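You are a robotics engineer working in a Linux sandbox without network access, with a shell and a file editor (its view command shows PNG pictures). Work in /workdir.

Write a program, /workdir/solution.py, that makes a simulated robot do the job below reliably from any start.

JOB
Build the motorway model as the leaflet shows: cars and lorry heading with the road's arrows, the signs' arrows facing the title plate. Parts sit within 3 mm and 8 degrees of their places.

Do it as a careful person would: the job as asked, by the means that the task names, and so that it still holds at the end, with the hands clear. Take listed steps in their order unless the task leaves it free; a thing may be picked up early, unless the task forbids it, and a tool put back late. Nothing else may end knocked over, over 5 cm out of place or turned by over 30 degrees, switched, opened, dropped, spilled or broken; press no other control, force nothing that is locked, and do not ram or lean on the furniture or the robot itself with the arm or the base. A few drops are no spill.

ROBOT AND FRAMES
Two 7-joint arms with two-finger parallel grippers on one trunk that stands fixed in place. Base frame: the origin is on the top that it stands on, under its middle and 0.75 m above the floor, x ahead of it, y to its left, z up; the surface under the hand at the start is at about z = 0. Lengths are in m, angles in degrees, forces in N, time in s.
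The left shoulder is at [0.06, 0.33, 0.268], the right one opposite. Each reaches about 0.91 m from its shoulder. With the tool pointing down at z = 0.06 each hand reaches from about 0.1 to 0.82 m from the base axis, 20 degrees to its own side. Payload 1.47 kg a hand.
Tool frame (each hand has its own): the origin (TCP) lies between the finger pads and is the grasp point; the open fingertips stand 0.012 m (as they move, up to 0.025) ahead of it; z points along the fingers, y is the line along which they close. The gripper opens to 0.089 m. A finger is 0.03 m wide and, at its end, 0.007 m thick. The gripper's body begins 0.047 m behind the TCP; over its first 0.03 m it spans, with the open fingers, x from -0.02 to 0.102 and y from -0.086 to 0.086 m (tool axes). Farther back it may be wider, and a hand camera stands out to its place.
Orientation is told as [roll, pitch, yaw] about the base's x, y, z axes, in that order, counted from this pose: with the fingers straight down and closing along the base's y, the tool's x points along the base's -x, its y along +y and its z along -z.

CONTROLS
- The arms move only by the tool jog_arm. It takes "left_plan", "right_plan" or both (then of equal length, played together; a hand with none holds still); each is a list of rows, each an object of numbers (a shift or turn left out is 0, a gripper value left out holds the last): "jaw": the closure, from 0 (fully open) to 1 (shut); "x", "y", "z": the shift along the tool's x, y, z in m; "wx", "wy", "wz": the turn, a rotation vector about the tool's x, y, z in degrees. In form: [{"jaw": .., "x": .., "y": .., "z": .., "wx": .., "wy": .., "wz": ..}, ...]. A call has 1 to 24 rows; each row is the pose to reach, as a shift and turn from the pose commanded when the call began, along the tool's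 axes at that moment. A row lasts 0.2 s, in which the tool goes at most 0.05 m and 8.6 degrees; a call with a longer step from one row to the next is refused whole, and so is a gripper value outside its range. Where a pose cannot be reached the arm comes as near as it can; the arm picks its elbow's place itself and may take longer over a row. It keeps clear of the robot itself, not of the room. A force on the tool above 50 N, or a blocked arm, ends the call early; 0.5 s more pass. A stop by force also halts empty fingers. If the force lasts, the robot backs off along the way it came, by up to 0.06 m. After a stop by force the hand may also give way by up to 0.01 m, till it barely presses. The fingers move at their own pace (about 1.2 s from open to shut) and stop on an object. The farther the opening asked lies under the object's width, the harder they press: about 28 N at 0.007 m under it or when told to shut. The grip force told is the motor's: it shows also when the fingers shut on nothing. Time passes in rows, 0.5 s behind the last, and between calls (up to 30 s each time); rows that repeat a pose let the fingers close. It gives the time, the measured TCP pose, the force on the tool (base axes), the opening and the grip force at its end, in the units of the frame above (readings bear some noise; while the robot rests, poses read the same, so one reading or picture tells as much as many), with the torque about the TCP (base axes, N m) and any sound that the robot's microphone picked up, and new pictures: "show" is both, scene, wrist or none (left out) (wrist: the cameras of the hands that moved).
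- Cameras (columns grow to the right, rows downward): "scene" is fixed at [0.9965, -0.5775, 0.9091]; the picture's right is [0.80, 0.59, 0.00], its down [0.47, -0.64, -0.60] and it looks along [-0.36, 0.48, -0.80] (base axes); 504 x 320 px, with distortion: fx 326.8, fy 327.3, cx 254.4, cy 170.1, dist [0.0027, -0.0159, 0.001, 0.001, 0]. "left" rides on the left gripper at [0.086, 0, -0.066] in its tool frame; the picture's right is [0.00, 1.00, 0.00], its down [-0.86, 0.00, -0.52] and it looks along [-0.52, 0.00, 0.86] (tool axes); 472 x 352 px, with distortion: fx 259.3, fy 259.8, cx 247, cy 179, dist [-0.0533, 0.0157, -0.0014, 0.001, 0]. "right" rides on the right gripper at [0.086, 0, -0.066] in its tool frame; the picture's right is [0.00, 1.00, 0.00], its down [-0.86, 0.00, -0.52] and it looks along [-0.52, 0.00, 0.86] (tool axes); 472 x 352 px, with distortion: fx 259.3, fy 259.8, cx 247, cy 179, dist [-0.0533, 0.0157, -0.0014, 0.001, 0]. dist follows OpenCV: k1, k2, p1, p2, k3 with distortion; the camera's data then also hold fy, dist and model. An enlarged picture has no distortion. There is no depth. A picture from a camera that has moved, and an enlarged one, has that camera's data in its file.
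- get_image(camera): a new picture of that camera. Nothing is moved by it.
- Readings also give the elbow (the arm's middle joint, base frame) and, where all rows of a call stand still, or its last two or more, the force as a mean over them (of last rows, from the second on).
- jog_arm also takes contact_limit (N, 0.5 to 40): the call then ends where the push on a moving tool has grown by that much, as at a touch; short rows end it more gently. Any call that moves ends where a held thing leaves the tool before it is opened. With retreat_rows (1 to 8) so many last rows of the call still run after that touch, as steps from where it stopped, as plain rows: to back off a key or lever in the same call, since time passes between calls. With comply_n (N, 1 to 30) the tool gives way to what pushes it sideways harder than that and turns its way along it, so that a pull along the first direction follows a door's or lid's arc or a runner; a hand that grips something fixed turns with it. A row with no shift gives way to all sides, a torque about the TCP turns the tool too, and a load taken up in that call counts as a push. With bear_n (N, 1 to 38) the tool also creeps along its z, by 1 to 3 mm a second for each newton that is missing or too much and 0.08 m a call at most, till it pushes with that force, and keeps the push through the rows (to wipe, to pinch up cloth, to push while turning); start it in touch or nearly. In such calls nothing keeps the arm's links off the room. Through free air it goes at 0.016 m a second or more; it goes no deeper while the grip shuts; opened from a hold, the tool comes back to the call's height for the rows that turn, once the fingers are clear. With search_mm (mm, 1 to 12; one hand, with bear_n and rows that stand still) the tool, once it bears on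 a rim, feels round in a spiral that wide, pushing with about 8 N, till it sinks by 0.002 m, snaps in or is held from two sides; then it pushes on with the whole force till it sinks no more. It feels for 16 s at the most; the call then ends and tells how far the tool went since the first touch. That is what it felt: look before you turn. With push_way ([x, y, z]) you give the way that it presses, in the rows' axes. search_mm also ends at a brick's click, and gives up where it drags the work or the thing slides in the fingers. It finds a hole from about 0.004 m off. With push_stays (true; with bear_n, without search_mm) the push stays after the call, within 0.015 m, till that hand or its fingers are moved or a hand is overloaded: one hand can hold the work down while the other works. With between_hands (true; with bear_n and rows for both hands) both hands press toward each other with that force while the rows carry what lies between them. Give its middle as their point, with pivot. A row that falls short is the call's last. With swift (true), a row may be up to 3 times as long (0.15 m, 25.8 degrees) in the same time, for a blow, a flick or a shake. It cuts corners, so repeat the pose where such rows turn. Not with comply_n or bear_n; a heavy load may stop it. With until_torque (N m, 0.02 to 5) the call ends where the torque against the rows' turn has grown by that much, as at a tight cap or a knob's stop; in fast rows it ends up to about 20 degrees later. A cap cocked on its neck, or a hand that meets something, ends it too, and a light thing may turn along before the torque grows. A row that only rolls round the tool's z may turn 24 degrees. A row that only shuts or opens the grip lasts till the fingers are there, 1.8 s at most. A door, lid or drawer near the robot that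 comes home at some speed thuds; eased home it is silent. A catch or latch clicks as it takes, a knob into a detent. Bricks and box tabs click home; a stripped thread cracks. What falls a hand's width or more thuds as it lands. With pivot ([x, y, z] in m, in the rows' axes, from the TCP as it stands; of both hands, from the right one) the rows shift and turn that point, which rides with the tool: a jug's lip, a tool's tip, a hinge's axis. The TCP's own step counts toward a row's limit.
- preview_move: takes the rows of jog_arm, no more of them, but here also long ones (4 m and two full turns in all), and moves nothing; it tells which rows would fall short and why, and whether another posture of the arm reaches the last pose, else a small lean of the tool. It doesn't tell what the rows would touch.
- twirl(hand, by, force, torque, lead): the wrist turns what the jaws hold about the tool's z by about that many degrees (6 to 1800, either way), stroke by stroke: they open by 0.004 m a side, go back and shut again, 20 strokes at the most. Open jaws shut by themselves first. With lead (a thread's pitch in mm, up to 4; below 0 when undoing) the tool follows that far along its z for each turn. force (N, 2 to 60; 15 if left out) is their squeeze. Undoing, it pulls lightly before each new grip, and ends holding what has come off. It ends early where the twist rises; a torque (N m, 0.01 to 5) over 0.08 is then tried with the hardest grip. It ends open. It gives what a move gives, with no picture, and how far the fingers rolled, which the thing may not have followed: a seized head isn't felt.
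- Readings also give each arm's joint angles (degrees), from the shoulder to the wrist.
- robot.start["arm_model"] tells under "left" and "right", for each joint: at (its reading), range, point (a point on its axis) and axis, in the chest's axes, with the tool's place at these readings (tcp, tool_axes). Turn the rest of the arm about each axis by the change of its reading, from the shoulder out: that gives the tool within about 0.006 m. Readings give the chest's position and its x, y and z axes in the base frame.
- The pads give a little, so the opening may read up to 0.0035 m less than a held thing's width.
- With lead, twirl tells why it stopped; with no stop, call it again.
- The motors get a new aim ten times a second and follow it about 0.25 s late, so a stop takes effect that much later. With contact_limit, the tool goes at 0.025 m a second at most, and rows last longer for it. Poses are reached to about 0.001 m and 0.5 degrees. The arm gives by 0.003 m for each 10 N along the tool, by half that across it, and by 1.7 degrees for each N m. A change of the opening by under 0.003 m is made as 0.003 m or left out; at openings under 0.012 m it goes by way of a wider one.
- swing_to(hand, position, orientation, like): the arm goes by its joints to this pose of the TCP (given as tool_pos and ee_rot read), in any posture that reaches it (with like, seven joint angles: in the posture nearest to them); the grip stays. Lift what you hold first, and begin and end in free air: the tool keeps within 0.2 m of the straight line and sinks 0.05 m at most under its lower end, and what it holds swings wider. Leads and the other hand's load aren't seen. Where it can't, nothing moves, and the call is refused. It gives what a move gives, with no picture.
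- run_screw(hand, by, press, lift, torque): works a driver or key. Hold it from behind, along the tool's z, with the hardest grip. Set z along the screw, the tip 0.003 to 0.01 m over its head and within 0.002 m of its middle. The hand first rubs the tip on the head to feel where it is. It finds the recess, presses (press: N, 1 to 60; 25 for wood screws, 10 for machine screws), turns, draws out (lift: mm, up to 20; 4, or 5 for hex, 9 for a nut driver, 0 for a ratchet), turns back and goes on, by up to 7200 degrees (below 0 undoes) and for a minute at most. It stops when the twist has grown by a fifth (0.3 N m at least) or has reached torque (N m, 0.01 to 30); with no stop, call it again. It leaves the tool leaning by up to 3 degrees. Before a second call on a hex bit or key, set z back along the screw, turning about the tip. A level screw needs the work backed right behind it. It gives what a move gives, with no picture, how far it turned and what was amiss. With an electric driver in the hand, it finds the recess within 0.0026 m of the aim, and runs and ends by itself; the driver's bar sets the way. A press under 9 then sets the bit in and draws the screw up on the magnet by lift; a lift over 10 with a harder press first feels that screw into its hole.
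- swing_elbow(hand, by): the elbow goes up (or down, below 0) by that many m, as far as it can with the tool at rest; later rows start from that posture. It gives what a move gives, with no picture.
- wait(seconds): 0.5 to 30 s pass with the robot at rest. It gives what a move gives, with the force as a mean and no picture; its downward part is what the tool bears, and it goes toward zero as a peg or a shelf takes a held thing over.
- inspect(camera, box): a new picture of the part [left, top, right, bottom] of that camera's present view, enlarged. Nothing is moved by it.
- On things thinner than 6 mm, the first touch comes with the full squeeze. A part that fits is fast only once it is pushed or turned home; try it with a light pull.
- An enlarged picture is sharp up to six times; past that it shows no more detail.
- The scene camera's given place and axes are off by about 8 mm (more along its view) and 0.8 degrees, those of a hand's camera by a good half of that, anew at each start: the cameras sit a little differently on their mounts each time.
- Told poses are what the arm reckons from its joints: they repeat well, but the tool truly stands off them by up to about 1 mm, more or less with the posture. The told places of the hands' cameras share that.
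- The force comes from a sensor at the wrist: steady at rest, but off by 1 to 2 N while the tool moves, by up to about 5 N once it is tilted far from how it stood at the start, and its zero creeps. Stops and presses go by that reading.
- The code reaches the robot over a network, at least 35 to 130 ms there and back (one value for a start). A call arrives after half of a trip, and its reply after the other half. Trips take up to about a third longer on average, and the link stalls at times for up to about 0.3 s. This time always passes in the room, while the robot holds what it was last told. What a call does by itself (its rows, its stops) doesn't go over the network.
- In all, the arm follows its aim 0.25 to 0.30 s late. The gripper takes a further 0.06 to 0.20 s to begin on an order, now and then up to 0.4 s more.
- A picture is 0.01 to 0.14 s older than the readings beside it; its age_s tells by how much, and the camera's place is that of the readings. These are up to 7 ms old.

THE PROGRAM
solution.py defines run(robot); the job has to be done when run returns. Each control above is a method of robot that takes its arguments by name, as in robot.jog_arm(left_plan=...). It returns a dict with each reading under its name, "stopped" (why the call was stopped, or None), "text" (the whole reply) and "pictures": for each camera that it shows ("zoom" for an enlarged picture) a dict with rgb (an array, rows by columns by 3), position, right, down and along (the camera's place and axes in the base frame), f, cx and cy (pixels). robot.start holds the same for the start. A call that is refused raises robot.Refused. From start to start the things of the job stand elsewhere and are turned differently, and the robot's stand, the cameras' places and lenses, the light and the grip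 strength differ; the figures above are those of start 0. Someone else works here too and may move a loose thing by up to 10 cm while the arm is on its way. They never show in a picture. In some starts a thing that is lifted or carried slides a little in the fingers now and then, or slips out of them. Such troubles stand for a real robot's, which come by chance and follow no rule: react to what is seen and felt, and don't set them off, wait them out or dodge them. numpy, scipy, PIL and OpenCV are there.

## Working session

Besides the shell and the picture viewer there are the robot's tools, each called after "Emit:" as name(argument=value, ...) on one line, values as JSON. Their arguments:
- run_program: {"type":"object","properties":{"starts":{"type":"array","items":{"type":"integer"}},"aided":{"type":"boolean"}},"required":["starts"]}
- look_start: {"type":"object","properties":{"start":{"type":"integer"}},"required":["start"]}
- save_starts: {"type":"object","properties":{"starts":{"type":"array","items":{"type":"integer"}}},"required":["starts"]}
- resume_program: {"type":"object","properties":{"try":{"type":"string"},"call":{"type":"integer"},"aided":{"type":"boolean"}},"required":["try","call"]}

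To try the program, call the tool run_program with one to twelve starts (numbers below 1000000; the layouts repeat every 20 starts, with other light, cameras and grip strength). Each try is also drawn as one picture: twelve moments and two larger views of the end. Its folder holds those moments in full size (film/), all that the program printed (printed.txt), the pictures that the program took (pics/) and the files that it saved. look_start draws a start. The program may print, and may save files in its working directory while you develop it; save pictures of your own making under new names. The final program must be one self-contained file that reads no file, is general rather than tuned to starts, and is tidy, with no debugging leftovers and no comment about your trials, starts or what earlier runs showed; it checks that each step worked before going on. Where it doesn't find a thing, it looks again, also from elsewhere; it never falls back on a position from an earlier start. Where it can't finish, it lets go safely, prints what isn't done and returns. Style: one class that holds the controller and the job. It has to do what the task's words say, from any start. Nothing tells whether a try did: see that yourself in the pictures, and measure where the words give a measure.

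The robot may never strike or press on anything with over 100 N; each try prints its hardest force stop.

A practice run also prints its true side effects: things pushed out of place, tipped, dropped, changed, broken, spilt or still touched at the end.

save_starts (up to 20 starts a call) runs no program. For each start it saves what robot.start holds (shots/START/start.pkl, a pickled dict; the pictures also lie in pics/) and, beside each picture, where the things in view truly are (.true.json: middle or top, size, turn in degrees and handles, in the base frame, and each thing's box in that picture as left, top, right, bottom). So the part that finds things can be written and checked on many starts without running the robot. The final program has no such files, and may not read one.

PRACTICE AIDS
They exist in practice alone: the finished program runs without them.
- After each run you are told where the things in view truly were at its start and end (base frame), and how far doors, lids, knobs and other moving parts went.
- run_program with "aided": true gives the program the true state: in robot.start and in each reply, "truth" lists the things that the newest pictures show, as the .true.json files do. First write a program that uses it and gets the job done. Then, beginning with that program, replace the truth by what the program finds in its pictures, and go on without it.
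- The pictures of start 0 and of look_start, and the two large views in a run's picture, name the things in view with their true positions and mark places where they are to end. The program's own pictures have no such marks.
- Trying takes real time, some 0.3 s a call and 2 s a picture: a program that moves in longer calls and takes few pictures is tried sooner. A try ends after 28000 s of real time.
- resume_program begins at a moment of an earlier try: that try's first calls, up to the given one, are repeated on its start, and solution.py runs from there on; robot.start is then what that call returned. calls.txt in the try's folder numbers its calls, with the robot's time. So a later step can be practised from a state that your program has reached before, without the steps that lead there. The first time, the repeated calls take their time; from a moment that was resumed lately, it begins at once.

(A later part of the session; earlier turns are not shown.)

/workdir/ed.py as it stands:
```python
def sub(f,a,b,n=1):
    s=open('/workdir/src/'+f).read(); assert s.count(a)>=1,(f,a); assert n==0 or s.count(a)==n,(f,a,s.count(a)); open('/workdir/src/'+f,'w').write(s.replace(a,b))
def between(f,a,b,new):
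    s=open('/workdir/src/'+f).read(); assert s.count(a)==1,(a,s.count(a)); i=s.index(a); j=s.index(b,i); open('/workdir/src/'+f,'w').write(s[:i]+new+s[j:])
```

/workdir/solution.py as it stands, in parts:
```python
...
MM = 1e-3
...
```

```bash
cd /workdir && sed -n 460,1050p src/f_builder.py
```

```text
        found = best_fit(self.leaflet.shape, [self.leaflet.pose], self.views, (10, 10, 3),
                         (0.2, 0.2, 3), (6, 4, 2))
        self.leaflet.pose = levelled(self.leaflet.rest, found.pose)
        self.fit_mat([shift(x=x) for x in (0, 0.03, -0.03, 0.06, -0.06, 0.09, -0.09)])

    def base_distance(self, arm):
        return np.linalg.norm(arm.points[0] - self.base.pose[:3, 3])

    def scan_scene(self):
        """Rough places of the base and the mat from the scene camera."""
        reply = self.robot.get_image(camera="scene") if self.pictures else self.robot.start
        views, self.pictures = [develop(reply["pictures"]["scene"])], self.pictures + 1
        spots = grid((0.52, 0, 0), (0.25, 0.6), 0.008)
        found = seek(self.base.shape, self.base.rest, 180, spots, views, 0.008)
        if found.score < 0.25:
            raise InterruptedError("the scene camera does not show the base")
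        self.base.pose = levelled(self.base.rest, found.pose)
        spots = grid(self.base.pose[:3, 3] * [1, 1, 0], (0.07, 0.15), 0.012)
        found = seek(self.mat.shape, turn("z", -20) @ self.mat.rest, 40, spots, views, 0.012)
        self.mat.pose = levelled(self.mat.rest, found.pose)

    def fit_mat(self, shifts):
        """Finds the mat's edges in the hands' views, setting out from some shifts of its pose."""
        found = best_fit(self.mat.shape, self.mat.pose @ np.array(shifts),
                         [self.staged(view) for view in self.views], (30, 30, 1), (0.1, 0.1, 4),
                         (16, 10, 6, 3, 1.5))
        self.mat.pose = levelled(self.mat.rest, found.pose)

    def find_leaflet(self):
        """Looks back from high up for the leaflet, which stands behind the mat and faces it."""
        behind = (self.mat.pose @ shift(x=-0.3))[:3, 3] * [1, 1, 0]
        tools = viewpoints(behind + 0.13 * UP, 0.42, (20, 30, 40))
        backward = tools[:, :3, 0] @ self.mat.pose[:3, 0]
        view = self.look(self.arms, tools, self.likeness(tools) - 3 * backward ** 3, 1.0)
        found = seek(self.leaflet.shape, turn("z", heading(self.mat.pose) - 30) @ self.leaflet.rest, 60,
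                     grid(behind, (0.12, 0.25), 0.01), [view], 0.01)
        if found.score < 0.25:
            raise InterruptedError("the leaflet is not to be seen")
        self.leaflet.pose, self.lowest = levelled(self.leaflet.rest, found.pose), OVER_PARTS

    def sight_base(self, arm):
        """Finds the base in a new view, and learns from it how the camera sits and tints."""
        if not arm.load:
            self.open_to(arm, FULL_OPENING)
        middle = self.base.pose[:3, 3]
        tools = viewpoints(middle, (0.28, 0.38), (0, 15, 30, 45))
        costs = self.likeness(tools) + 10 * np.linalg.norm(tools[:, :3, 3] - middle, axis=1)
        view = self.look([arm], tools, costs, 1.0)
        views, spots = [self.staged(view)], grid(middle * [1, 1, 0], 0.13, 0.007)
        rough = seek(self.base.shape, self.base.rest, 180, spots, views, 0.007)
        along_road = rough.pose @ frame(grid(0, (0, 0.06), 0.007))
        rough = best_fit(self.base.shape, [self.base.pose, *along_road], views, 5, 1, (4, 3, 2, 1, 0.6))
        fits = [best_fit(self.base.pegged, [rough.pose @ way], views, 5, 1, (3, 2, 1, 0.5, 0.4))
                for way in turn("z", (0, 180))]
        if any(place.part for place in self.places):
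            found = min(fits, key=lambda found: apart(self.base.pose, found.pose)[1])
        else:
            found = max(fits, key=lambda found: appraise(self.base.pegs, found.pose, views).edges)
        if found.support < 0.6:
            raise InterruptedError("the base is not to be seen")
        self.calibrate(view, found)
        arm.cast += (road_cast(self.base.shape, found.pose, views[0]) - arm.cast) / arm.sightings

    def calibrate(self, view, found):
        """Updates the poses of the base and the lenses by a sighting, as a Kalman filter does. One
        that disagrees puts the base in doubt, and also a lens that is not yet well known."""
        lever = adjoint(inverse(found.pose) @ view.pose)
        slope = np.hstack([np.eye(6)] + [-lever * (arm is view.arm) for arm in self.arms])
        noise = np.linalg.inv(found.weights + np.eye(6)) + lever @ doubt(0.5, 0.05) @ lever.T
        error = offset(self.base.pose, found.pose)
        spread = slope @ self.covariance @ slope.T + noise
        if error @ np.linalg.solve(spread, error) > 60 or self.covariance[2, 2] > MM ** 2:
            self.set_base(levelled(self.base.rest, found.pose))
            self.covariance[:6], self.covariance[:, :6] = 0, 0
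            self.covariance[:6, :6] = doubt((30, 30, 0.2), (0.02, 0.02, 5))
            if view.arm.sightings < SIGHTINGS:
                own = 6 + 6 * HANDS.index(view.arm.name)
                self.covariance[own:own + 6, own:own + 6] += doubt(6, 0.6)
                view.arm.sightings = 0
            error, spread = offset(self.base.pose, found.pose), slope @ self.covariance @ slope.T + noise
        view.arm.sightings += 1
        gain = np.linalg.solve(spread, slope @ self.covariance).T
        self.covariance -= gain @ spread @ gain.T
        steps = (gain @ error).reshape(3, 6)
        self.set_base(nudged(self.base.pose, steps[0]))
        for arm, step in zip(self.arms, steps[1:]):
            arm.lens = nudged(arm.lens, step)
        for older in self.views:
            older.pose = older.tool @ older.arm.mount @ older.arm.lens

    # ------------------------------------------------------------ finding the parts

    def bench_spots(self, parts, step):
        """Points on the floor where some missing parts may be."""
        spots = carry(self.mat.pose, grid((-0.05, 0, 0), (0.3, 0.66), step))
        spots[:, 2] = self.floor(spots)
        likely = np.zeros(len(spots), bool)
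        for part in parts:
            if part.last is None:
                likely |= (spots[:, 2] < BASE_TOP) | (part.searches > 3)
            else:
                distance = np.linalg.norm(spots[:, :2] - middle_of(part.shape, part.last)[:2], axis=1)
                likely |= distance < SEARCH_REACH[part.searches]
        return spots[likely & (box_gap(carry(inverse(self.leaflet.pose), spots), LEAFLET_BULK) > 0)]

    def survey(self, spots):
        """New views that show each spot, and those near the mat twice, as far as the arms get them."""
        first, looks = self.pictures, np.zeros(len(spots), int)
        near = self.off_mat(spots) < 0.09
        earlier = np.array([view.tool for view in self.views])[:, None]
        for arm in sorted(self.arms, key=lambda arm: arm.parked):
            own = spots[:, 1] * arm.points[0, 1] >= 0
            if len(spots) < 200:
                own[:] = own.mean() >= 0.5
            if not own.any():
                continue
            self.open_to(arm, FULL_OPENING)
            targets = spots[own][np.unique(np.floor(spots[own] / 0.07), axis=0, return_index=True)[1]]
            tools = viewpoints(targets, 0.35, (0, 14, 28), 30)
            costs, joints = self.effort(arm, tools)
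            tools, joints, costs = (values[np.isfinite(costs)] for values in (tools, joints, costs))
            costs += 2 * (np.linalg.norm(earlier[..., :3, :] - tools[:, :3], axis=(2, 3)) < 0.1).any(0)
            shown = in_survey_view(carry(inverse(tools @ arm.mount), spots))
            while len(tools):
                gains = shown @ (own * ((looks == 0) * (1.5 + 1.5 * near) + (looks == 1) * near))
                best = np.argmax(gains / (2 + costs + 0.2 * np.abs(joints - arm.joints).max(1)))
                if gains[best] < min(30, 0.4 * own.sum()):
                    break
                if self.attempt(self.travel, arm, tools[best]):
                    looks += sees(self.staged(self.picture(arm, 1.3)), spots + 0.02 * UP, 20)[0]
                shown[apart(tools[best], tools)[0] < 0.05] = False
        return [view for view in self.views if view.number >= first]

    def find_missing(self, place):
        """Searches ever more widely for parts that are not on the map, longest for one that is
        needed for this place."""
        while True:
            lacking = all(part.name != place.name for part in self.loose())
            parts = [part for part in self.missing() if part.searches < (
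                len(SEARCH_REACH) if lacking and part.name == place.name else 4)]
            if not parts:
                break
            views = self.survey(self.bench_spots(parts, 0.03))
            if all(part.last is None and part.pose is None for part in self.parts):
                views = self.views
                self.fit_mat([shift(y=y) for y in (0, 0.04, -0.04, 0.08, -0.08)])
            if views:
                self.find(parts, views)
            for part in parts:
                part.searches += part.pose is None
                part.fallen |= part.searches >= (2 if part.last is not None else 4)
                if part.searches == 4:
                    part.kind.mirages.clear()
        if lacking:
            raise RuntimeError(f"no {place.name} is to be found")

    def find(self, parts, views):
        """Puts those of the missing parts on the map that the views show. The white car, which
        looks like much else, is sought when the rest is known."""
        bare = [with_blockers(view, view.blockers + [(self.leaflet.shape, self.leaflet.pose)])
                for view in views]
        names = dict.fromkeys(part.name for part in parts)
        for last in (False, True):
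            kinds = [[part for part in parts if part.name == name]
                     for name in names if (name == "white car") == last]
            finds = [(found, wanted) for wanted in kinds for found in self.candidates(wanted, bare)]
            finds.sort(key=lambda find: -find[0].score - 0.04 * find[0].pose[2, 2])
            for found, wanted in finds:
                part = next((part for part in wanted if part.pose is None), None)
                if (part and found.score > FOUND - 0.03 * max(part.searches - 2, 0) and found.share > 0.4
                        and not any(clash(part.shape, found.pose, other.shape, other.pose)
                                    for other in self.standing())):
                    part.pose, part.sure, part.since = found.pose, False, views[0].number

    def weigh(self, part, guess, views):
        """The fit of a part near a guess. It scores less where it leans on the edges of the base or
        the mat, lies far from the mat, or has turned out to be a mirage before."""
        views = showing(part.shape, guess, views)
        found = self.refine(part, guess, views)
        if found.score > 0.2:
            background = [(self.base.pegged, self.base.pose), (self.mat.shape, self.mat.pose)]
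            found.score = min(found.score, appraise(part.shape, found.pose, views, background).score + 0.04)
        middle = middle_of(part.shape, found.pose)
        found.score -= np.interp(self.off_mat(middle[None])[0], (0.06, 0.15), (0, 0.12))
        found.score -= 0.15 * sum(np.linalg.norm(spot - middle) < 0.012 for spot in part.kind.mirages)
        return found

    def candidates(self, parts, views):
        """Fits for some missing parts of one kind: on the floor, where they last were, or over a
        place to which one was being brought. One that has fallen may lean any way."""
        part, kind, spots = parts[0], parts[0].kind, self.bench_spots(parts, SEARCH_STEP)
        free = spots
        for other in self.standing():
            free = free[box_gap(carry(inverse(other.pose), free), other.shape.box) > 3 * MM]
        guesses = likely_poses(kind.shape, zip(kind.rests, kind.sweeps), free, views, 12 + 6 * len(parts))
        guesses += [other.last for other in parts if other.last is not None]
        finds = [self.weigh(part, guess, views) for guess in guesses]
        for place in self.places:
            if place.name == part.name and place.tries > 1 and not place.part:
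                found = self.weigh(part, fit_perched(kind, self.base.pose @ place.pose, views).pose, views)
                if found.score > CERTAIN:
                    finds.append(found)
        if any(other.fallen for other in parts) and all(found.score < CERTAIN + 0.1 for found in finds):
            for guess in likely_poses(kind.shape, product(kind.tumbles, [360]), spots, views, 24):
                near = showing(kind.shape, guess, views)
                rough = best_fit(kind.shape, [guess], near, 6, 12, (5, 4, 3, 2))
                found = self.weigh(part, rough.pose, near)
                found.score -= 0.06
                if self.borne(kind.shape, found.pose):
                    finds.append(found)
        return finds

    def borne(self, shape, pose):
        """Whether a shape could stay in a pose: its weight is between points where it lies on the
        floor or on other things."""
        points = carry(pose, np.r_[shape.cloud, shape.corners])
        heights = points[:, 2] - self.floor(points)
        bearing = heights < 5 * MM
        for other, place in self.obstacles() + [(self.base.pegs, self.base.pose)]:
            for planes in other.planes:
                bearing |= inside(planes, carry(inverse(place), points), 4 * MM)
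        sides = turn("z", range(0, 360, 30))[:, :3, 0]
        spread = (points[bearing] - carry(pose, shape.skin).mean(0)) @ sides.T
        return np.mean(heights < -5 * MM) < 0.05 and spread.max(0, initial=-1).min() > -4 * MM

    def tipped(self, kind, pose):
        """Poses near a given one in which a part lies across the nearest edge of the mat."""
        edges = self.mat.pose @ turn("z", (0, 90, 180, 270))
        edges = edges @ frame(np.tile(self.mat.shape.size[:2] / 2, 2)[:, None] * [1, 0, 0])
        edge = edges[middle_of(kind.shape, inverse(edges) @ pose)[:, 0].argmax()]
        tips = edge @ turn("y", np.arange(0, 28, 0.25)) @ inverse(edge)
        flat, about = laid(kind, pose, MAT_TOP), frame(middle_of(kind.shape, pose))
        poses = []
        for inward, angle in ((0, 0), (0.003, 0), (0, 7), (0, -7)):
            ways = tips @ frame(-inward * edge[:3, 0]) @ about @ turn("z", angle) @ inverse(about) @ flat
            poses.append(ways[np.abs(carry(ways, kind.shape.corners)[..., 2].min(1)).argmin()])
        return poses

    def refine(self, part, guess, views):
        """The best fit of a part near a guess. One in which it rests on its floor, or stays perched as
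        guessed, is preferred."""
        free = best_fit(part.shape, [guess], views, (4, 4, 1.5), (5, 5, 10), (3, 2, 1.2, 0.7, 0.5))
        if free.score < 0.15:
            return free
        ground = carry(free.pose, part.shape.corners)[:, None] + grid(0, 0.004, 0.004)
        levels = np.unique(self.floor(ground))[::-1]
        guesses = [laid(part.kind, free.pose, level) for level in levels]
        if len(levels) > 1 and levels[0] == MAT_TOP and free.score > 0.22:
            guesses += self.tipped(part.kind, free.pose)
        if carry(guess, part.shape.corners)[:, 2].min() > levels[0] + 6 * MM:
< truncated lines 251-331 >
...rdship(arm, tools, boxes, MARGIN, part, DRAW_BACK)
                    cost += totals[goal, grip] + 0.08 * np.abs(final - joints[grip]).max(1)
                    k = cost.argmin()
                    if cost[k] < best.cost:
                        best = Record(cost=cost[k], arm=arm, part=part, goal=goals[goal[k]], place=None,
                                      grip=grips.poses[batch[grip[k]]], width=grips.width,
                                      opened=grips.opened)
        return best

    def plan(self, place):
        """The move of a part to its place; or to a better place to take it from; or of a part
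        that is in the way."""
        holder = self.holder()
        arms = [holder] if holder else self.arms
        parts = [holder.load] if holder else [part for part in self.loose() if part.name == place.name]
        best = Record(cost=np.inf, arm=None)
        for part, arm in product(parts, arms):
            if part.name == place.name and not (holder and holder.regrip):
                goals = self.base.pose @ place.pose @ part.kind.turns
                move = self.best_move(arm, part, goals, np.zeros(len(goals)), best.cost)
                if move.arm:
                    best, best.place = move, place
        for part in parts:
            if best.cost > 6 + 10 * part.stagings:
                move = self.plan_rest(arms, part, best.cost, 4 + 10 * part.stagings)
                best = move if move.arm else best
        if parts and not best.arm and not holder:
            for other in sorted(self.loose(), key=lambda other: apart(other.pose, parts[0].pose)[0]):
                if not best.arm and not other.stagings and apart(other.pose, parts[0].pose)[0] < 0.2:
                    best = self.plan_rest(arms, other)
        return best

    def free_spots(self, arm, part):
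        """The three best spots on the mat for an arm to put a part down, with their costs."""
        radius = np.linalg.norm(part.shape.size[:2]) / 2
        spots = carry(self.mat.pose, grid(0, self.mat.shape.size[:2] / 2 - min(radius + 0.01, 0.05), 0.02))
        gap = np.min([box_gap(carry(inverse(thing.pose), spots + 0.01 * UP), thing.shape.box)
                      for thing in (self.base, *self.standing(part))], axis=0)
        costs = np.where(gap > radius + 0.008, 3 * shortfall(gap / (radius + 0.045)), np.inf)
        for shoulder in (arm.points[0], min(self.arms, key=self.base_distance).points[0]):
            costs += ((np.linalg.norm((spots - shoulder)[:, :2], axis=1) - 0.48) / 0.2) ** 4
        for _ in range(3):
            best = costs.argmin()
            yield spots[best], costs[best]
            costs[np.linalg.norm(spots - spots[best], axis=1) < 0.06] = np.inf

    def plan_rest(self, arms, part, limit=np.inf, surcharge=0.0):
        """The cheapest move of a part to a free spot: upright, or else so that it can be gripped by
        its sides, with its top towards the arm that is to take it next; in any case not as it lies now."""
        rests = (turn("z", np.arange(0, 360, 30))[:, None] @ part.kind.stands).reshape(-1, 4, 4)
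        sides = np.concatenate([part.kind.turns[:, :3, "xy".index(hold[0])]
                                for hold in part.kind.holds if hold[0] != "z"])
        awkward = np.abs(rests[:, 2, :3] @ sides.T).min(1) > 0.9
        shoulder = min(self.arms, key=self.base_distance).points[0]
        best = Record(cost=limit, arm=None)
        for arm in arms:
            for spot, cost in self.free_spots(arm, part):
                goals, tops = frame(spot) @ rests, rests[:, :3, 2]
                worse = np.select([tops[:, 2] > 0.99, tops[:, 2] > 0.5, tops[:, 2] < -0.6], [0, 2, 40],
                                  14 + 20 * awkward - 3 * tops @ unit((shoulder - spot) * [1, 1, 0]))
                if part.pose is not None:
                    worse += 30 * ((apart(part.pose, goals)[0] < 0.1) & (tops @ part.pose[:3, 2] > 0.8))
                    worse += 8 * part.stagings * (tops[:, 2] < min(part.pose[2, 2] + 0.3, 0.5))
                move = self.best_move(arm, part, goals, worse + cost + surcharge, best.cost)
                best = move if move.arm else best
        return best

    # ------------------------------------------------------------ handling

    def pick(self, move):
        arm, part = move.arm, move.part
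        self.open_to(arm, move.opened)
        self.travel(arm, part.pose @ stand_off(part.shape, move.grip), part.pose @ move.grip)
        view = self.picture(arm, 1.25)
        self.recheck(part, view)
        self.review(view, part)
        above, tool = part.pose @ stand_off(part.shape, move.grip), part.pose @ move.grip
        boxes = gripper(move.width, move.opened, STAND_OFF)
        leeway = np.array([tool, shift(z=1.2 * MM) @ tool])
        if self.hardship(arm, leeway, boxes, MARGIN, part, near=arm.joints)[0].min() > move.cost + 4:
            arm.failures.append(tool)
            raise InterruptedError(f"the {part.name} needs another grip")
        stopped = self.jog(arm, [above, tool], contact_limit=6)
        if stopped and apart(arm.pose, tool)[0] < 2.5 * MM:
            stopped = None
        if not stopped:
            self.read(self.play(arm, [{"jaw": 1.0}]))
        if stopped or not -4.5 * MM < arm.opening - move.width < 3 * MM:
            trouble = stopped or f"the fingers shut to {arm.opening / MM:.0f} mm"
            arm.failures.append(tool)
            if arm.opening < MM:
                part.kind.mirages.append(middle_of(part.shape, part.pose))
            self.open_to(arm, max(move.opened, arm.opening + 0.006 * (not stopped)))
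            self.jog(arm, [above])
            self.recheck(part, self.picture(arm, 1.25))
            raise InterruptedError(f"no grip on the {part.name}: {trouble}")
        arm.load, arm.held, arm.regrip, part.fallen = part, inverse(move.grip), False, False
        arm.grips = Record(width=move.width, opened=move.opened, poses=move.grip[None], costs=np.zeros(1))
        self.take_off_map(part)

    def check_load(self, arm, view):
        """Sees how the part sits in the fingers, and raises an error if it has left them. One that
        has slid far is to be set down and gripped anew."""
        part = arm.load
        found = fit_in_hand(part.shape, arm, [with_blockers(view, view.blockers[:1])])
        if arm.opening < arm.grips.width - 5 * MM or found.score < 0.2 and arm.opening < 5 * MM:
            arm.load, part.last, part.fallen = None, arm.pose @ arm.held, True
            raise InterruptedError(f"the {part.name} has slipped out of the fingers")
        far = np.greater(apart(arm.pose @ arm.held, found.pose), (0.009, 16)).any()
        arm.regrip |= (far or found.score < 0.2) and part.stagings < 3
        arm.held = inverse(arm.pose) @ found.pose
        arm.grips.poses = inverse(arm.held)[None]
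        view.blockers[1:] = [(part.shape, found.pose)]

    def check_base(self, view):
        """The base's pose in a close view; if it has been moved, it is sought and an error raised."""
        shape, views, spreads = self.base.pegged, [self.staged(view)], (2.5, 1.5, 0.8, 0.5, 0.3)
        found = best_fit(shape, [self.base.pose], views, (2, 2, 0.6), (0.1, 0.1, 0.5), spreads)
        if found.support < 0.75:
            guesses = [found.pose, *(self.base.pose @ frame(grid(0, 0.01, 0.01)))]
            found = best_fit(shape, guesses, views, (10, 10, 0.6), (0.1, 0.1, 3), (7, 4, *spreads))
        if found.support < 0.55:
            self.sight_base(view.arm)
            raise InterruptedError("the base was not where it had been")
        self.set_base(levelled(self.base.rest, found.pose))
        return found.pose

    def line_up(self, move):
        """Holds the part over the goal of a move; returns the tool's pose for it to be there."""
        arm, part, goal = move.arm, move.part, move.goal
        above, on_base = shift(z=part.kind.peg_height + HOVER), inverse(self.base.pose) @ goal
        tool = goal @ inverse(arm.held)
        if np.greater(apart(arm.pose, above @ tool), (0.02, 10)).any():
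            self.travel(arm, above @ tool, tool)
        for _ in range(3):
            view = self.picture(arm)
            self.check_load(arm, view)
            if move.place and arm.regrip:
                raise InterruptedError(f"the {part.name} does not sit in the fingers as it should")
            if move.place:
                goal = self.check_base(view) @ on_base
                move.goal = self.base.pose @ on_base
            tool = goal @ inverse(arm.held)
            if np.less(apart(arm.pose, above @ tool), (0.004, 3)).all():
                break
            boxes = gripper(arm.grips.width, arm.grips.opened, STAND_OFF)
            if np.isinf(self.hardship(arm, tool[None], boxes, MARGIN, part, near=arm.joints)[0][0]):
                raise InterruptedError(f"the {part.name} has slid too far in the fingers")
            self.jog(arm, [above @ tool])
        return tool

    def lower(self, arm, tool, height):
        """Brings the tool down on a pose, gently from a height on, till it touches; tells how far
        above the pose that is."""
        self.jog(arm, [shift(z=height) @ tool])
        self.jog(arm, [shift(z=-6 * MM) @ tool], 1.5 * MM, contact_limit=5)
        return arm.pose[2, 3] - tool[2, 3]

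    def let_go(self, arm):
        """Opens the fingers and draws the hand back; returns a view of the part."""
        part = arm.load
        self.open_to(arm, arm.grips.opened)
        part.pose, part.since, arm.load = arm.pose @ arm.held, self.pictures, None
        self.jog(arm, [part.pose @ stand_off(part.shape, inverse(arm.held))])
        return self.picture(arm, 1.25)

    def put_in_place(self, move):
        """Puts the held part on its peg and presses it home. As feeling round for the peg may drag
        the base, that is kept for later attempts. A part that touches too early has slid along
        the camera's line of sight, which no picture shows. One that ends high is left in doubt."""
        arm, part, peg = move.arm, move.part, move.part.kind.peg_height
        for search in ({}, {"search_mm": 3}, {"search_mm": 5}) if part.stagings else ({}, {}, {}):
            tool = self.line_up(move)
            height = self.lower(arm, tool, peg + HOVER)
            if 1.5 * MM < height < peg + 5 * MM:
                down = (-UP @ arm.pose[:3, :3]).tolist()
                self.read(self.play(arm, [{}] * 10, bear_n=PRESS, push_way=down, **search))
                arm.aim, height = arm.pose, arm.pose[2, 3] - tool[2, 3]
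            if height < part.kind.missed:
                break
            sight = tool[:3, :3] @ (middle_of(part.shape, arm.held) - CAMERA)
            slide = frame(sight / min(sight[2], -0.05) * -max(height - peg, 0))
            arm.held = inverse(tool) @ slide @ tool @ arm.held
            self.jog(arm, [shift(z=max(height, peg) + HOVER) @ tool])
        else:
            arm.regrip = True
            raise InterruptedError(f"the {part.name} does not go onto its peg")
        view = self.let_go(arm)
        part.pose, part.place, part.sure, move.place.part = move.goal, move.place, False, part
        part.sure = self.sits(part, view) and height < SEATED
        self.review(view, part)

    def put_down(self, move):
        """Sets the held part down on the mat, where it is to be gripped anew."""
        arm, part = move.arm, move.part
        self.lower(arm, self.line_up(move), HOVER)
        part.stagings, part.sure = part.stagings + 1, part.sure and not arm.regrip
        view = self.let_go(arm)
        if 0.5 < abs(move.goal[2, 2]) < 0.99:
            part.pose, part.sure = laid(part.kind, move.goal, MAT_TOP), False
        self.recheck(part, view)
        self.review(view, part)

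    def put_aside(self, arm):
        """Sets the held part down on a free spot, just as it hangs."""
        part, (spot, _) = arm.load, next(self.free_spots(arm, arm.load))
        turned = turn("z", np.arange(0, 360, 15)) @ frame(axes=(arm.pose @ arm.held)[:3, :3])
        tools = np.array([frame(spot) @ resting(part.shape, way) for way in turned]) @ inverse(arm.held)
        high = shift(z=OVER_PARTS + 0.02) @ tools
        best = self.easiest([arm], high, np.zeros(len(high)))[1]
        self.travel(arm, high[best], tools[best])
        self.lower(arm, tools[best], HOVER)
        self.let_go(arm)
        self.take_off_map(part)

    # ------------------------------------------------------------ checking the model

    def sits(self, part, view):
        """Whether a close view shows a placed part down on its peg and the right way round."""
        goal = self.check_base(view) @ inverse(self.base.pose) @ part.pose
        views = [self.staged(view, part)]
        home = best_fit(part.shape, [goal], views, 0.5, (0.4, 0.4, 2), (1.5, 1, 0.6, 0.4))
        others = [shift(z=part.kind.peg_height) @ goal, *(goal @ turn("z", (0, 180)))]
        other = best_fit(part.shape, others, views, 3, 4, (3, 2, 1.2, 0.7, 0.4))
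        best = other if other.score > home.score + 0.08 else home
        distance, angle = apart(goal @ part.kind.turns, best.pose)
        return (best.score > FOUND - 0.06 and distance.min() < 2.8 * MM and angle.min() < 7
                and mark_sighting(part.kind, best.pose, views) >= 0)

    def check_seat(self, part):
        """Looks again at a placed part that is in doubt. If it does not sit, it counts as loose;
        one that carries others has to sit."""
        carries = any(other.place and other.pose[2, 3] > part.pose[2, 3] + MM
                      and overlap(part.shape, part.pose, other.shape, other.pose) > 0
                      for other in self.standing(part))
        front = part.kind.mark and part.pose[:3, :3] @ part.kind.mark.normal
        sides = turn("z", range(0, 360, 45))[:, :3, 0]
        part.sure = True
        normals = [front] if part.kind.mark and front[2] > -0.5 else sides
        if not (carries or any(self.sits(part, self.look_at(part, normals)) for _ in range(2))):
            print(f"The {part.name} does not sit in its place.")
            part.place.part, part.place, part.sure, part.since = None, None, False, self.pictures - 2
            found = fit_perched(part.kind, part.pose, [self.staged(view, part) for view in self.views[-3:]])
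            part.pose = found.pose
            if found.score < CERTAIN:
                self.recheck(part, self.views[-1])

    def look_model_over(self):
        """Sees from both ends of the road that every part is still in its place."""
        for side, target in ((1, (0, 0, 0.03)), (-1, (0, 0.05, 0.07))):
            tools = viewpoints(carry(self.base.pose, np.array([target])), 0.28, (30, 45, 55))
            eyes = (inverse(self.base.pose) @ tools @ shift(*CAMERA))[:, :3, 3]
            view = self.look(self.arms, tools, -15 * side * eyes[:, 1], 1.15)
            self.check_base(view)
            self.review(view)


def run(robot):
    Builder(robot).run()
```

```bash
cd /workdir && sed -n 708,792p src/f_builder.py; ls runs; grep -h "load w" runs/01[5-7]*/printed.txt | grep -i -E "sign|lamp" | head -40
```

```text
            guesses += self.tipped(part.kind, free.pose)
        if carry(guess, part.shape.corners)[:, 2].min() > levels[0] + 6 * MM:
            guesses.append(guess)
        firmness = 0.3 if len(levels) == 1 else 1.0
        rested = best_fit(part.shape, guesses, views, (4, 4, firmness), (firmness, firmness, 10),
                          (3, 1.8, 1, 0.6, 0.5))
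        return rested if rested.score > free.score - 0.08 else free

    def recheck(self, part, view):
        """Finds a loose part anew in a close view, and raises an error if it is not where it was."""
        views, before, sure = [self.staged(view, part)], part.pose, part.sure
        found = self.weigh(part, before, views)
        if found.score <= CERTAIN:
            self.take_off_map(part)
            self.find([part], [view])
        if found.score > CERTAIN or found.score > FOUND and (
                part.pose is None or self.weigh(part, part.pose, views).score < found.score):
            part.pose = found.pose
        if part.pose is None:
            part.kind.mirages.append(middle_of(part.shape, before))
            raise InterruptedError(f"the {part.name} is not to be seen where it was")
        distance, angle = apart(before @ part.kind.turns, part.pose)
        if distance.min() > 0.012 or angle.min() > 35:
            raise InterruptedError(f"the {part.name} does not lie as it did")
        part.pose, part.sure = part.pose @ inverse(part.kind.turns[angle.argmin()]), sure

    def review(self, view, but=None):
        """Doubts the parts that the view should show well and does not."""
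        for part in self.standing(but):
            if np.linalg.norm(middle_of(part.shape, part.pose) - view.pose[:3, 3]) < 0.36:
                views = [self.staged(view, part)]
                found = best_fit(part.shape, [part.pose], views, 2, 3, (2, 1, 0.6))
                gone = found.share > 0.75 and found.score < 0.17
                if part.place and (gone or mark_sighting(part.kind, found.pose, views) < 0):
                    part.sure = False
                elif gone:
                    print(f"A {part.name} has left its place.")
                    self.take_off_map(part)

    def identify(self, part):
        """Settles which way round a part lies, where its outline leaves that open. One that lies
        off the mat, among other things, has to be seen from two sides."""
        for looks_left in (4, 3, 2, 1, 0):
            recent = [view for view in self.views if view.number >= part.since]
            views = [self.staged(view, part) for view in showing(part.shape, part.pose, recent)]
            ways = [self.refine(part, part.pose @ way, views) for way in part.kind.alike]
            ways, normals = open_ways(part.kind, ways, views)
            off_mat = self.off_mat(middle_of(part.shape, part.pose)[None]) > 0.03
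            if ways[0].share < (1.2 if off_mat else 0.3):
                normals = normals or [UP]
            if not (normals and looks_left):
                break
            if self.attempt(self.look_at, part, normals):
                self.recheck(part, self.views[-1])
        part.pose, part.sure = ways[0].pose, True

    # ------------------------------------------------------------ planning

    def best_move(self, arm, part, goals, surcharges, limit=np.inf):
        """The cheapest way for an arm to bring a part to one of some poses, if it costs less
        than the limit."""
        best = Record(cost=limit, arm=None)
        holding = arm.load is part
        for grips in [arm.grips] if holding else grips_of(part.kind):
            boxes = gripper(grips.width, grips.opened, STAND_OFF)
            picks = grips.costs + (0 if holding else
                                   rough_cost(arm, part.shape, part.pose[None], grips, 40)[0] + arm.parked)
            puts = rough_cost(arm, part.shape, goals, grips, 30) + surcharges[:, None]
            rough = picks + puts.min(0)
            for batch in np.array_split(np.argsort(rough)[:1500], 15):
                batch = batch[rough[batch] < best.cost]
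                if not len(batch):
                    break
                cost, joints = np.zeros(1), arm.joints[None]
                if not holding:
                    tools = part.pose @ grips.poses[batch]
                    cost, joints = self.hardship(arm, tools, boxes, MARGIN, part, DRAW_BACK)
                totals = puts[:, batch] + picks[batch] + cost + 0.08 * np.abs(joints - arm.joints).max(1)
                pairs = np.argsort(totals, axis=None)[:200]
                goal, grip = np.unravel_index(pairs[totals.flat[pairs] < best.cost], totals.shape)
                if len(goal):
                    tools = goals[goal] @ grips.poses[batch[grip]]
                    cost, final = self.hardship(arm, tools, boxes, MARGIN, part, DRAW_BACK)
                    cost += totals[goal, grip] + 0.08 * np.abs(final - joints[grip]).max(1)
                    k = cost.argmin()
002_start1
003_start7
004_start0
005_start0
005_start3
006_start3
006_start5
007_start3
007_start5
008_start19
008_start4
009_start20
009_start23
010_start28
010_start29
011_start40
011_start44
012_start22
012_start25
012_start35
012_start36
013_start45
013_start48
013_start55
013_start56
014_start30
014_start41
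014_start65
014_start68
015_start26
015_start37
015_start39
015_start43
016_start27
016_start31
016_start32
016_start33
016_start34
016_start38
016_start46
016_start85
017_start47
017_start52
017_start54
017_start66
018_start101
018_start102
```

```bash
cd /workdir && cat tail.py | head -80; grep -n "kind(" -A2 src/b_shapes.py | head -60
```

```text
import time, pickle, os, sys
def _pp(T): return '(%.1f %.1f %.1f | %.1f %.1f %.1f)'%(*(T[:3,3]*1e3),*Rotation.from_matrix(T[:3,:3]).as_euler('xyz',degrees=True))
def _st(o): return '(%.1f %.1f %.1f | %.1f %.1f %.1f)'%(*(o[:3]*1e3),*np.degrees(o[3:]))
_best=best_fit; _last=[]
def best_fit(*a,**k):
    r=_best(*a,**k); _last.append(r); del _last[:-40]; return r
class Logged(Builder):
    save=False
    def read(s,reply):
        s.t=reply['t']; s.reply=reply; return super().read(reply)
    def calibrate(s,view,found):
        super().calibrate(view,found); print(' cal',view.arm.name,'sup %.2f'%found.support,_pp(s.base.pose),_pp(view.arm.lens))
    def find_leaflet(s):
        super().find_leaflet(); print(' leaf %.2f'%_last[-1].score,_pp(s.leaflet.pose),'mat',_pp(s.mat.pose))
    def find(s,parts,views):
        t=time.time(); super().find(parts,views)
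        print(' find %d views %.0fs:'%(len(views),time.time()-t),', '.join(p.name+(' -' if p.pose is None else ' %d,%d,%d/%d'%(*(middle_of(p.shape,p.pose)[:2]*1e3),heading(p.pose),np.degrees(np.arccos(min(p.pose[2,2],1))))) for p in parts))
    def identify(s,part):
        n=s.pictures; super().identify(part); print(' ident',part.name,s.pictures-n,'looks',_pp(part.pose))
    def plan(s,place):
        t=time.time(); m=super().plan(place)
        if not m.arm: return m
        tilt=lambda T:np.degrees(np.arccos(min(-T[2,2],1)))
        print('t%d p%d plan %s %s cost %.1f w%d tilt %d>%d %s %.1fs'%(s.t,s.pictures,m.part.name,m.arm.name,m.cost,m.width*1e3,tilt(m.part.pose@m.grip) if m.part.pose is not None else -1,tilt(m.goal@m.grip),'' if m.place else 'STAGE '+_pp(m.goal),time.time()-t)); return m
    def recheck(s,part,view):
        P=part.pose
        try: super().recheck(part,view)
        finally: print(' recheck p%d %.2f'%(view.number,s.refined.score),'-' if part.pose is None else _st(offset(P,part.pose)))
    def check_load(s,arm,view):
        H=arm.held; _last.clear()
        try: super().check_load(arm,view)
        finally: print(' load w%.1f'%(arm.opening*1e3),' '.join('%.2f'%f.score for f in _last),_st(offset(H,arm.held)),'dz %.1f'%(((arm.pose@arm.held)[2,3]-(arm.pose@H)[2,3])*1e3))
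    def check_base(s,view):
        B=s.base.pose
        try: return super().check_base(view)
        finally: print(' base sup %.2f'%_last[-1].support,_st(offset(B,_last[-1].pose)))
    def sits(s,part,view):
        ok=super().sits(part,view); h,o=_last[-2:]; g=_last[-3].pose@inverse(s.base.pose)@part.pose
        print(' sits',part.name,ok,'home %.2f'%h.score,_st(offset(g,h.pose)),'other %.2f'%o.score,_st(offset(g,o.pose))); return ok
    def lower(s,arm,tool,height):
        z=super().lower(arm,tool,height); print(' lowered %.1f'%(z*1e3),np.round((arm.pose[:2,3]-tool[:2,3])*1e3,1)); s.tool=tool; return z
    def let_go(s,arm):
        print(' let go',np.round((arm.pose[:3,3]-s.tool[:3,3])*1e3,1)); return super().let_go(arm)
    def fit_mat(s,shifts):
        super().fit_mat(shifts); print(' mat %.2f'%_last[-1].score,_pp(s.mat.pose),'leaf',_pp(s.leaflet.pose))
    def attempt(s,step,*a):
        def traced(*a):
            try: step(*a)
            except ValueError: import traceback; traceback.print_exc(file=sys.stdout); raise
        return super().attempt(traced,*a)
    def refine(s,part,guess,views):
        r=super().refine(part,guess,views); s.refined=r; return r
    def review(s,view,but=None):
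        before=[p for p in s.standing() if p.place and p.sure]; super().review(view,but)
        for p in before:
            if not p.sure: print(' doubt',p.name,'in view',view.number)
_ways=open_ways
def open_ways(kind,fits,views):
    if len(fits)>1: print('  ways',' '.join('%.2f/up%d/m%.2f'%(f.score,round(f.pose[2,2]),mark_sighting(kind,f.pose,views)) for f in fits),[v.number for v in views])
    return _ways(kind,fits,views)
#--run
import re, traceback
class Spy:
    def __init__(s,robot):
        s.r=robot; s.start=robot.start; s.Refused=robot.Refused; s.n=0; s.f=open('dev_calls.txt','w'); s.b=None; s.truth={}; s.t0=time.time(); s.np=0
        os.makedirs('dev',exist_ok=True); pickle.dump(robot.start,open('dev/start.pkl','wb'))
    def __getattr__(s,name):
        def call(**k):
            s.n+=1; t=time.time(); a={q:v for q,v in k.items() if not q.endswith('_plan')}; h=k.get('hand') or k.get('camera')
            for q in HANDS:
                if q+'_plan' in k: h=q; a['rows']=len(k[q+'_plan']); a['last']={x:round(y,4) for x,y in k[q+'_plan'][-1].items()}
            for q in ('position','orientation','like','push_way','box'):
                if q in a: a[q]=np.round(a[q],3).tolist()
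            try: r=getattr(s.r,name)(**k)
            except s.Refused as e:
                print(s.n,name,a,'REFUSED',e,file=s.f,flush=True); print('  refused',name,e); raise
            h=h if h in HANDS else getattr(s,'h','left'); s.h=h
            if 't' not in r: print('%d r%.0f+%.1f'%(s.n,t-s.t0,time.time()-t),name,h,'picture',s.b and s.b.pictures,file=s.f,flush=True)
101:def kind(shape, folds, lying, holds, alike=(), mark=None, tips=(), pegs=(8, 6.2)):
102-    """A kind of part.
103-
--
143:        "hedge": kind(build([block("green", 16, 56, (0, 16), 2)]), 2, sides[::2],
144-                      [("x", 16, (-20, 20), (2, 14), 0), ("y", 56, (-6, 6), (2, 14), 2),
145-                       ("z", 16, (-6, 6), (-20, 20), 0.5)],
--
147:        "lorry": kind(lorry(), 1, sides[:2] + [("x", 160), ("x", -90)],
148-                      [("x", 24, (-20, 30), (0, 12), 0), ("x", 24, (25, 44), (12, 34), 0),
149-                       ("z", 36, (-10, 10), (25, 44), 1)], tips=("y", 32)),
150:        "container": kind(build([block("azure", 23.1, 61, (0, 25.9))]), 2, sides[::2] + [("x", 90)],
151-                          [("x", 23, (-20, 20), (0, 26), 0), ("y", 61, (-11, 11), (0, 26), 1.5),
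152-                           ("z", 26, (-11, 11), (-20, 20), 0.5)],
--
154:        "tree": kind(tree(), 12, [("y", 78)], [("x", 34, (-4, 4), (36, 44), 0)]),
155:        "post": kind(post(), 4, [("y", 96)],
156-                     [("x", 12, (-5, 5), (16, 62), 0), ("z", 75, (-2, 2), (-2, 2), 2)]),
157:        "beam": kind(beam(), 2, [("x", 90)],
158-                     [("y", 15.4, (-45, 45), (0, 18), 0), ("z", 18, (12, 54), (-7, 7), 2),
159-                      ("x", 14.2, (-3, 3), (18, 25), 2)],
--
161:        "lamp": kind(lamp(), 2, [("x", 93)],
162-                     [("y", 3.6, (-1, 1), (48, 86), 0), ("x", 3.6, (-1, 1), (20, 70), 1),
163-                      ("x", 15, (-7, 7), (0, 14), 1)]),
--
166:        kinds[colour + " car"] = kind(
167-            car(colour), 1, sides,
168-            [("x", 18, (-18, 18), (1.4, 9.4), 0), ("y", 44, (-7, 7), (1.4, 9.4), 2),
--
172:        kinds[name + " sign"] = kind(
173-            sign(colour), 1, [("x", 100.6)],
174-            [("y", 3, (-20, 20), (15, 43), 0), ("x", 50, (-1, 1), (13, 43), 1.5)],
```

```bash
cd /workdir && python3 - <<'E'
import glob,re,collections
d=collections.defaultdict(list)
for f in sorted(glob.glob('runs/01[2-7]*/printed.txt')):
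    cur=None
    for l in open(f):
        m=re.search(r'plan (.*?) (left|right) cost .* w(\d+)',l)
        if m: cur=(m.group(1).split()[-1],m.group(3))
        m=re.search(r'load w([-\d.]+) (.*?) \(',l)
        if m and cur and int(cur[1])<6: d[cur].append((float(m.group(1)),m.group(2),f[5:17]))
for k,v in d.items():
    v.sort(); print(k,len(v)); print('  ',[x[0] for x in v[:25]],'...',v[-1][0]); print('  ',v[:8])
E
grep -h -i "left the\|leaves the" runs/01[2-8]*/printed.txt runs/01[2-8]*/calls.txt runs/01[2-7]*/dev_calls.txt | cut -c1-260 | head -20
```

```text
('sign', '3') 100
   [0.0, 2.6, 2.6, 2.6, 2.6, 2.6, 2.6, 2.6, 2.6, 2.6, 2.6, 2.6, 2.6, 2.6, 2.6, 2.6, 2.6, 2.6, 2.6, 2.6, 2.6, 2.6, 2.6, 2.6, 2.6] ... 3.0
   [(0.0, '0.06 0.06 0.06', '017_start66/'), (2.6, '0.59 0.66', '015_start39/'), (2.6, '0.64 0.62', '015_start39/'), (2.6, '0.67 0.66', '015_start39/'), (2.6, 'firm 0.52 slid 0.71', '014_start41/'), (2.6, 'firm 0.54 slid 0.71', '014_start41/'), (2.6, 'firm 0.55 slid 0.67', '014_start41/'), (2.6, 'firm 0.59 slid 0.76', '014_start41/')]
('lamp', '3') 37
   [3.9, 3.9, 3.9, 3.9, 4.0, 4.0, 4.0, 4.0, 4.0, 4.0, 4.0, 4.0, 4.0, 4.0, 4.0, 4.0, 4.0, 4.0, 4.0, 4.0, 4.0, 4.0, 4.0, 4.1, 4.1] ... 4.2
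   [(3.9, '0.65 0.63', '016_start46/'), (3.9, '0.68 0.62', '016_start46/'), (3.9, 'firm 0.55 slid 0.54', '013_start56/'), (3.9, 'firm 0.60 slid 0.59', '013_start56/'), (4.0, '0.54 0.36', '015_start39/'), (4.0, '0.55 0.49', '015_start43/'), (4.0, '0.55 0.61', '015_start37/'), (4.0, '0.56 0.56', '017_start54/')]
  #620 swing_to {} z 164.3 F [0.3, 0.4, 0.0] stop: stopped (right hand): the held thing left the tool; the commanded pose is now the measured one
  #134 swing_to {} z 203.3 F [7.8, -11.5, -1.2] stop: stopped (right hand): the held thing left the tool; the commanded pose is now the measured one
  #175 jog_arm {} z 130.6 F [1.0, 0.3, 2.9] stop: stopped in row 3 (right hand): the held thing left the tool; the commanded pose is now the measured one
Setback: the right arm did not get there: stopped in row 3 (right hand): the held thing left the tool; the commanded pose is now the measured one
  #192 swing_to {} z 138.1 F [-1.1, 0.4, 8.4] stop: stopped (right hand): the held thing left the tool; the commanded pose is now the measured one
Setback: the right arm did not get there: stopped (right hand): the held thing left the tool; the commanded pose is now the measured one
  #197 swing_to {} z 161.3 F [0.2, -1.6, 4.2] stop: stopped (right hand): the held thing left the tool; the commanded pose is now the measured one
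Setback: the right arm did not get there: stopped (right hand): the held thing left the tool; the commanded pose is now the measured one
  #204 swing_to {} z 176.0 F [-1.3, -1.1, 3.3] stop: stopped (right hand): the held thing left the tool; the commanded pose is now the measured one
Setback: the right arm did not get there: stopped (right hand): the held thing left the tool; the commanded pose is now the measured one
  #257 jog_arm {} z 140.0 F [0.6, 0.2, -0.1] stop: stopped in row 5 (left hand): the held thing left the tool; the commanded pose is now the measured one
  #288 jog_arm {} z 145.4 F [-0.5, 0.4, -0.1] stop: stopped in row 5 (left hand): the held thing left the tool; the commanded pose is now the measured one
  #130 swing_to {} z 148.7 F [3.8, -8.8, -0.5] stop: stopped (right hand): the held thing left the tool; the commanded pose is now the measured one
  #95 swing_to {} z 137.8 F [-0.4, 0.1, 0.4] stop: stopped (left hand): the held thing left the tool; the commanded pose is now the measured one
  #229 jog_arm {} z 60.2 F [-0.8, 0.1, 0.7] stop: stopped in row 9 (left hand): the held thing left the tool; the commanded pose is now the measured one
  #361 swing_to {} z 162.6 F [-0.1, 0.3, 0.1] stop: stopped (left hand): the held thing left the tool; the commanded pose is now the measured one
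  #455 jog_arm {} z 180.4 F [0.3, -0.4, 0.3] stop: stopped in row 6 (right hand): the held thing left the tool; the commanded pose is now the measured one
620 t883.4 r2095+5.2 swing_to right {'hand': 'right', 'position': [0.479, -0.103, 0.165], 'orientation': [-0.038, 14.975, -150.019], 'like': [28.309, -2.837, 0.0, 136.391, 0.884, 31.487, -2.34]} -> [0.4791, -0.1031, 0.1643] [0.5, 15.3, -149.9] F [0.3, 0.4, 0.0
     TEXT stopped (right hand): the held thing left the tool; the commanded pose is now the measured one
134 t251.5 r766+3.4 swing_to right {'hand': 'right', 'position': [0.592, -0.3, 0.196], 'orientation': [0.0, -15.0, 179.924], 'like': [2.922, 26.158, -0.027, 85.369, 0.783, 83.455, 2.782]} -> [0.4437, -0.076, 0.2033] [0.8, -14.7, -120.4] F [7.8, -11.5, -1.2] M 
```

```bash
cd /workdir && python3 - <<'E'
from ed import sub
sub('f_builder.py',"        if arm.opening < arm.grips.width - 5 * MM or found.score < 0.2 and arm.opening < 5 * MM:","        if arm.opening < max(arm.grips.width - 5 * MM, MM) or found.score < 0.2 and arm.opening < 5 * MM:",1)
E
grep -n "arm.opening < max" src/f_builder.py; awk 'length>108' src/*.py; ./mk.sh; rm -rf src_019; cp -r src src_019; tail -5 solution.py; (time timeout 550 python3 fake.py 7 2>&1 | tail -8); ./mk.sh; tail -3 solution.py
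```

```text
895:        if arm.opening < max(arm.grips.width - 5 * MM, MM) or found.score < 0.2 and arm.opening < 5 * MM:
2185 solution.py
            self.review(view)


def run(robot):
    Builder(robot).run()
 base sup 0.96 (0.2 -0.2 -0.3 | -0.0 0.0 0.1)
 lowered 0.3 [ 0. -0.]
 let go [ 0.  -0.   0.3]
 base sup 0.98 (0.0 0.0 -0.1 | 0.0 -0.0 -0.0)
 sits tree True home 0.76 (0.1 -0.1 0.1 | 0.1 0.0 0.3) other 0.76 (0.1 -0.2 0.4 | 0.2 0.1 0.5)
 recheck p60 0.74 (0.0 0.0 0.8 | 0.1 0.2 1.5)
 ident post 1 looks (363.9 -257.2 6.2 | 0.1 0.1 66.5)
 recheck p61 0.69 (0.1 0.1 -0.1 | 0.1 0.1 -1.1)
2185 solution.py

def run(robot):
    Builder(robot).run()
real	9m10.010s
user	9m36.495s
sys	0m0.925s
```

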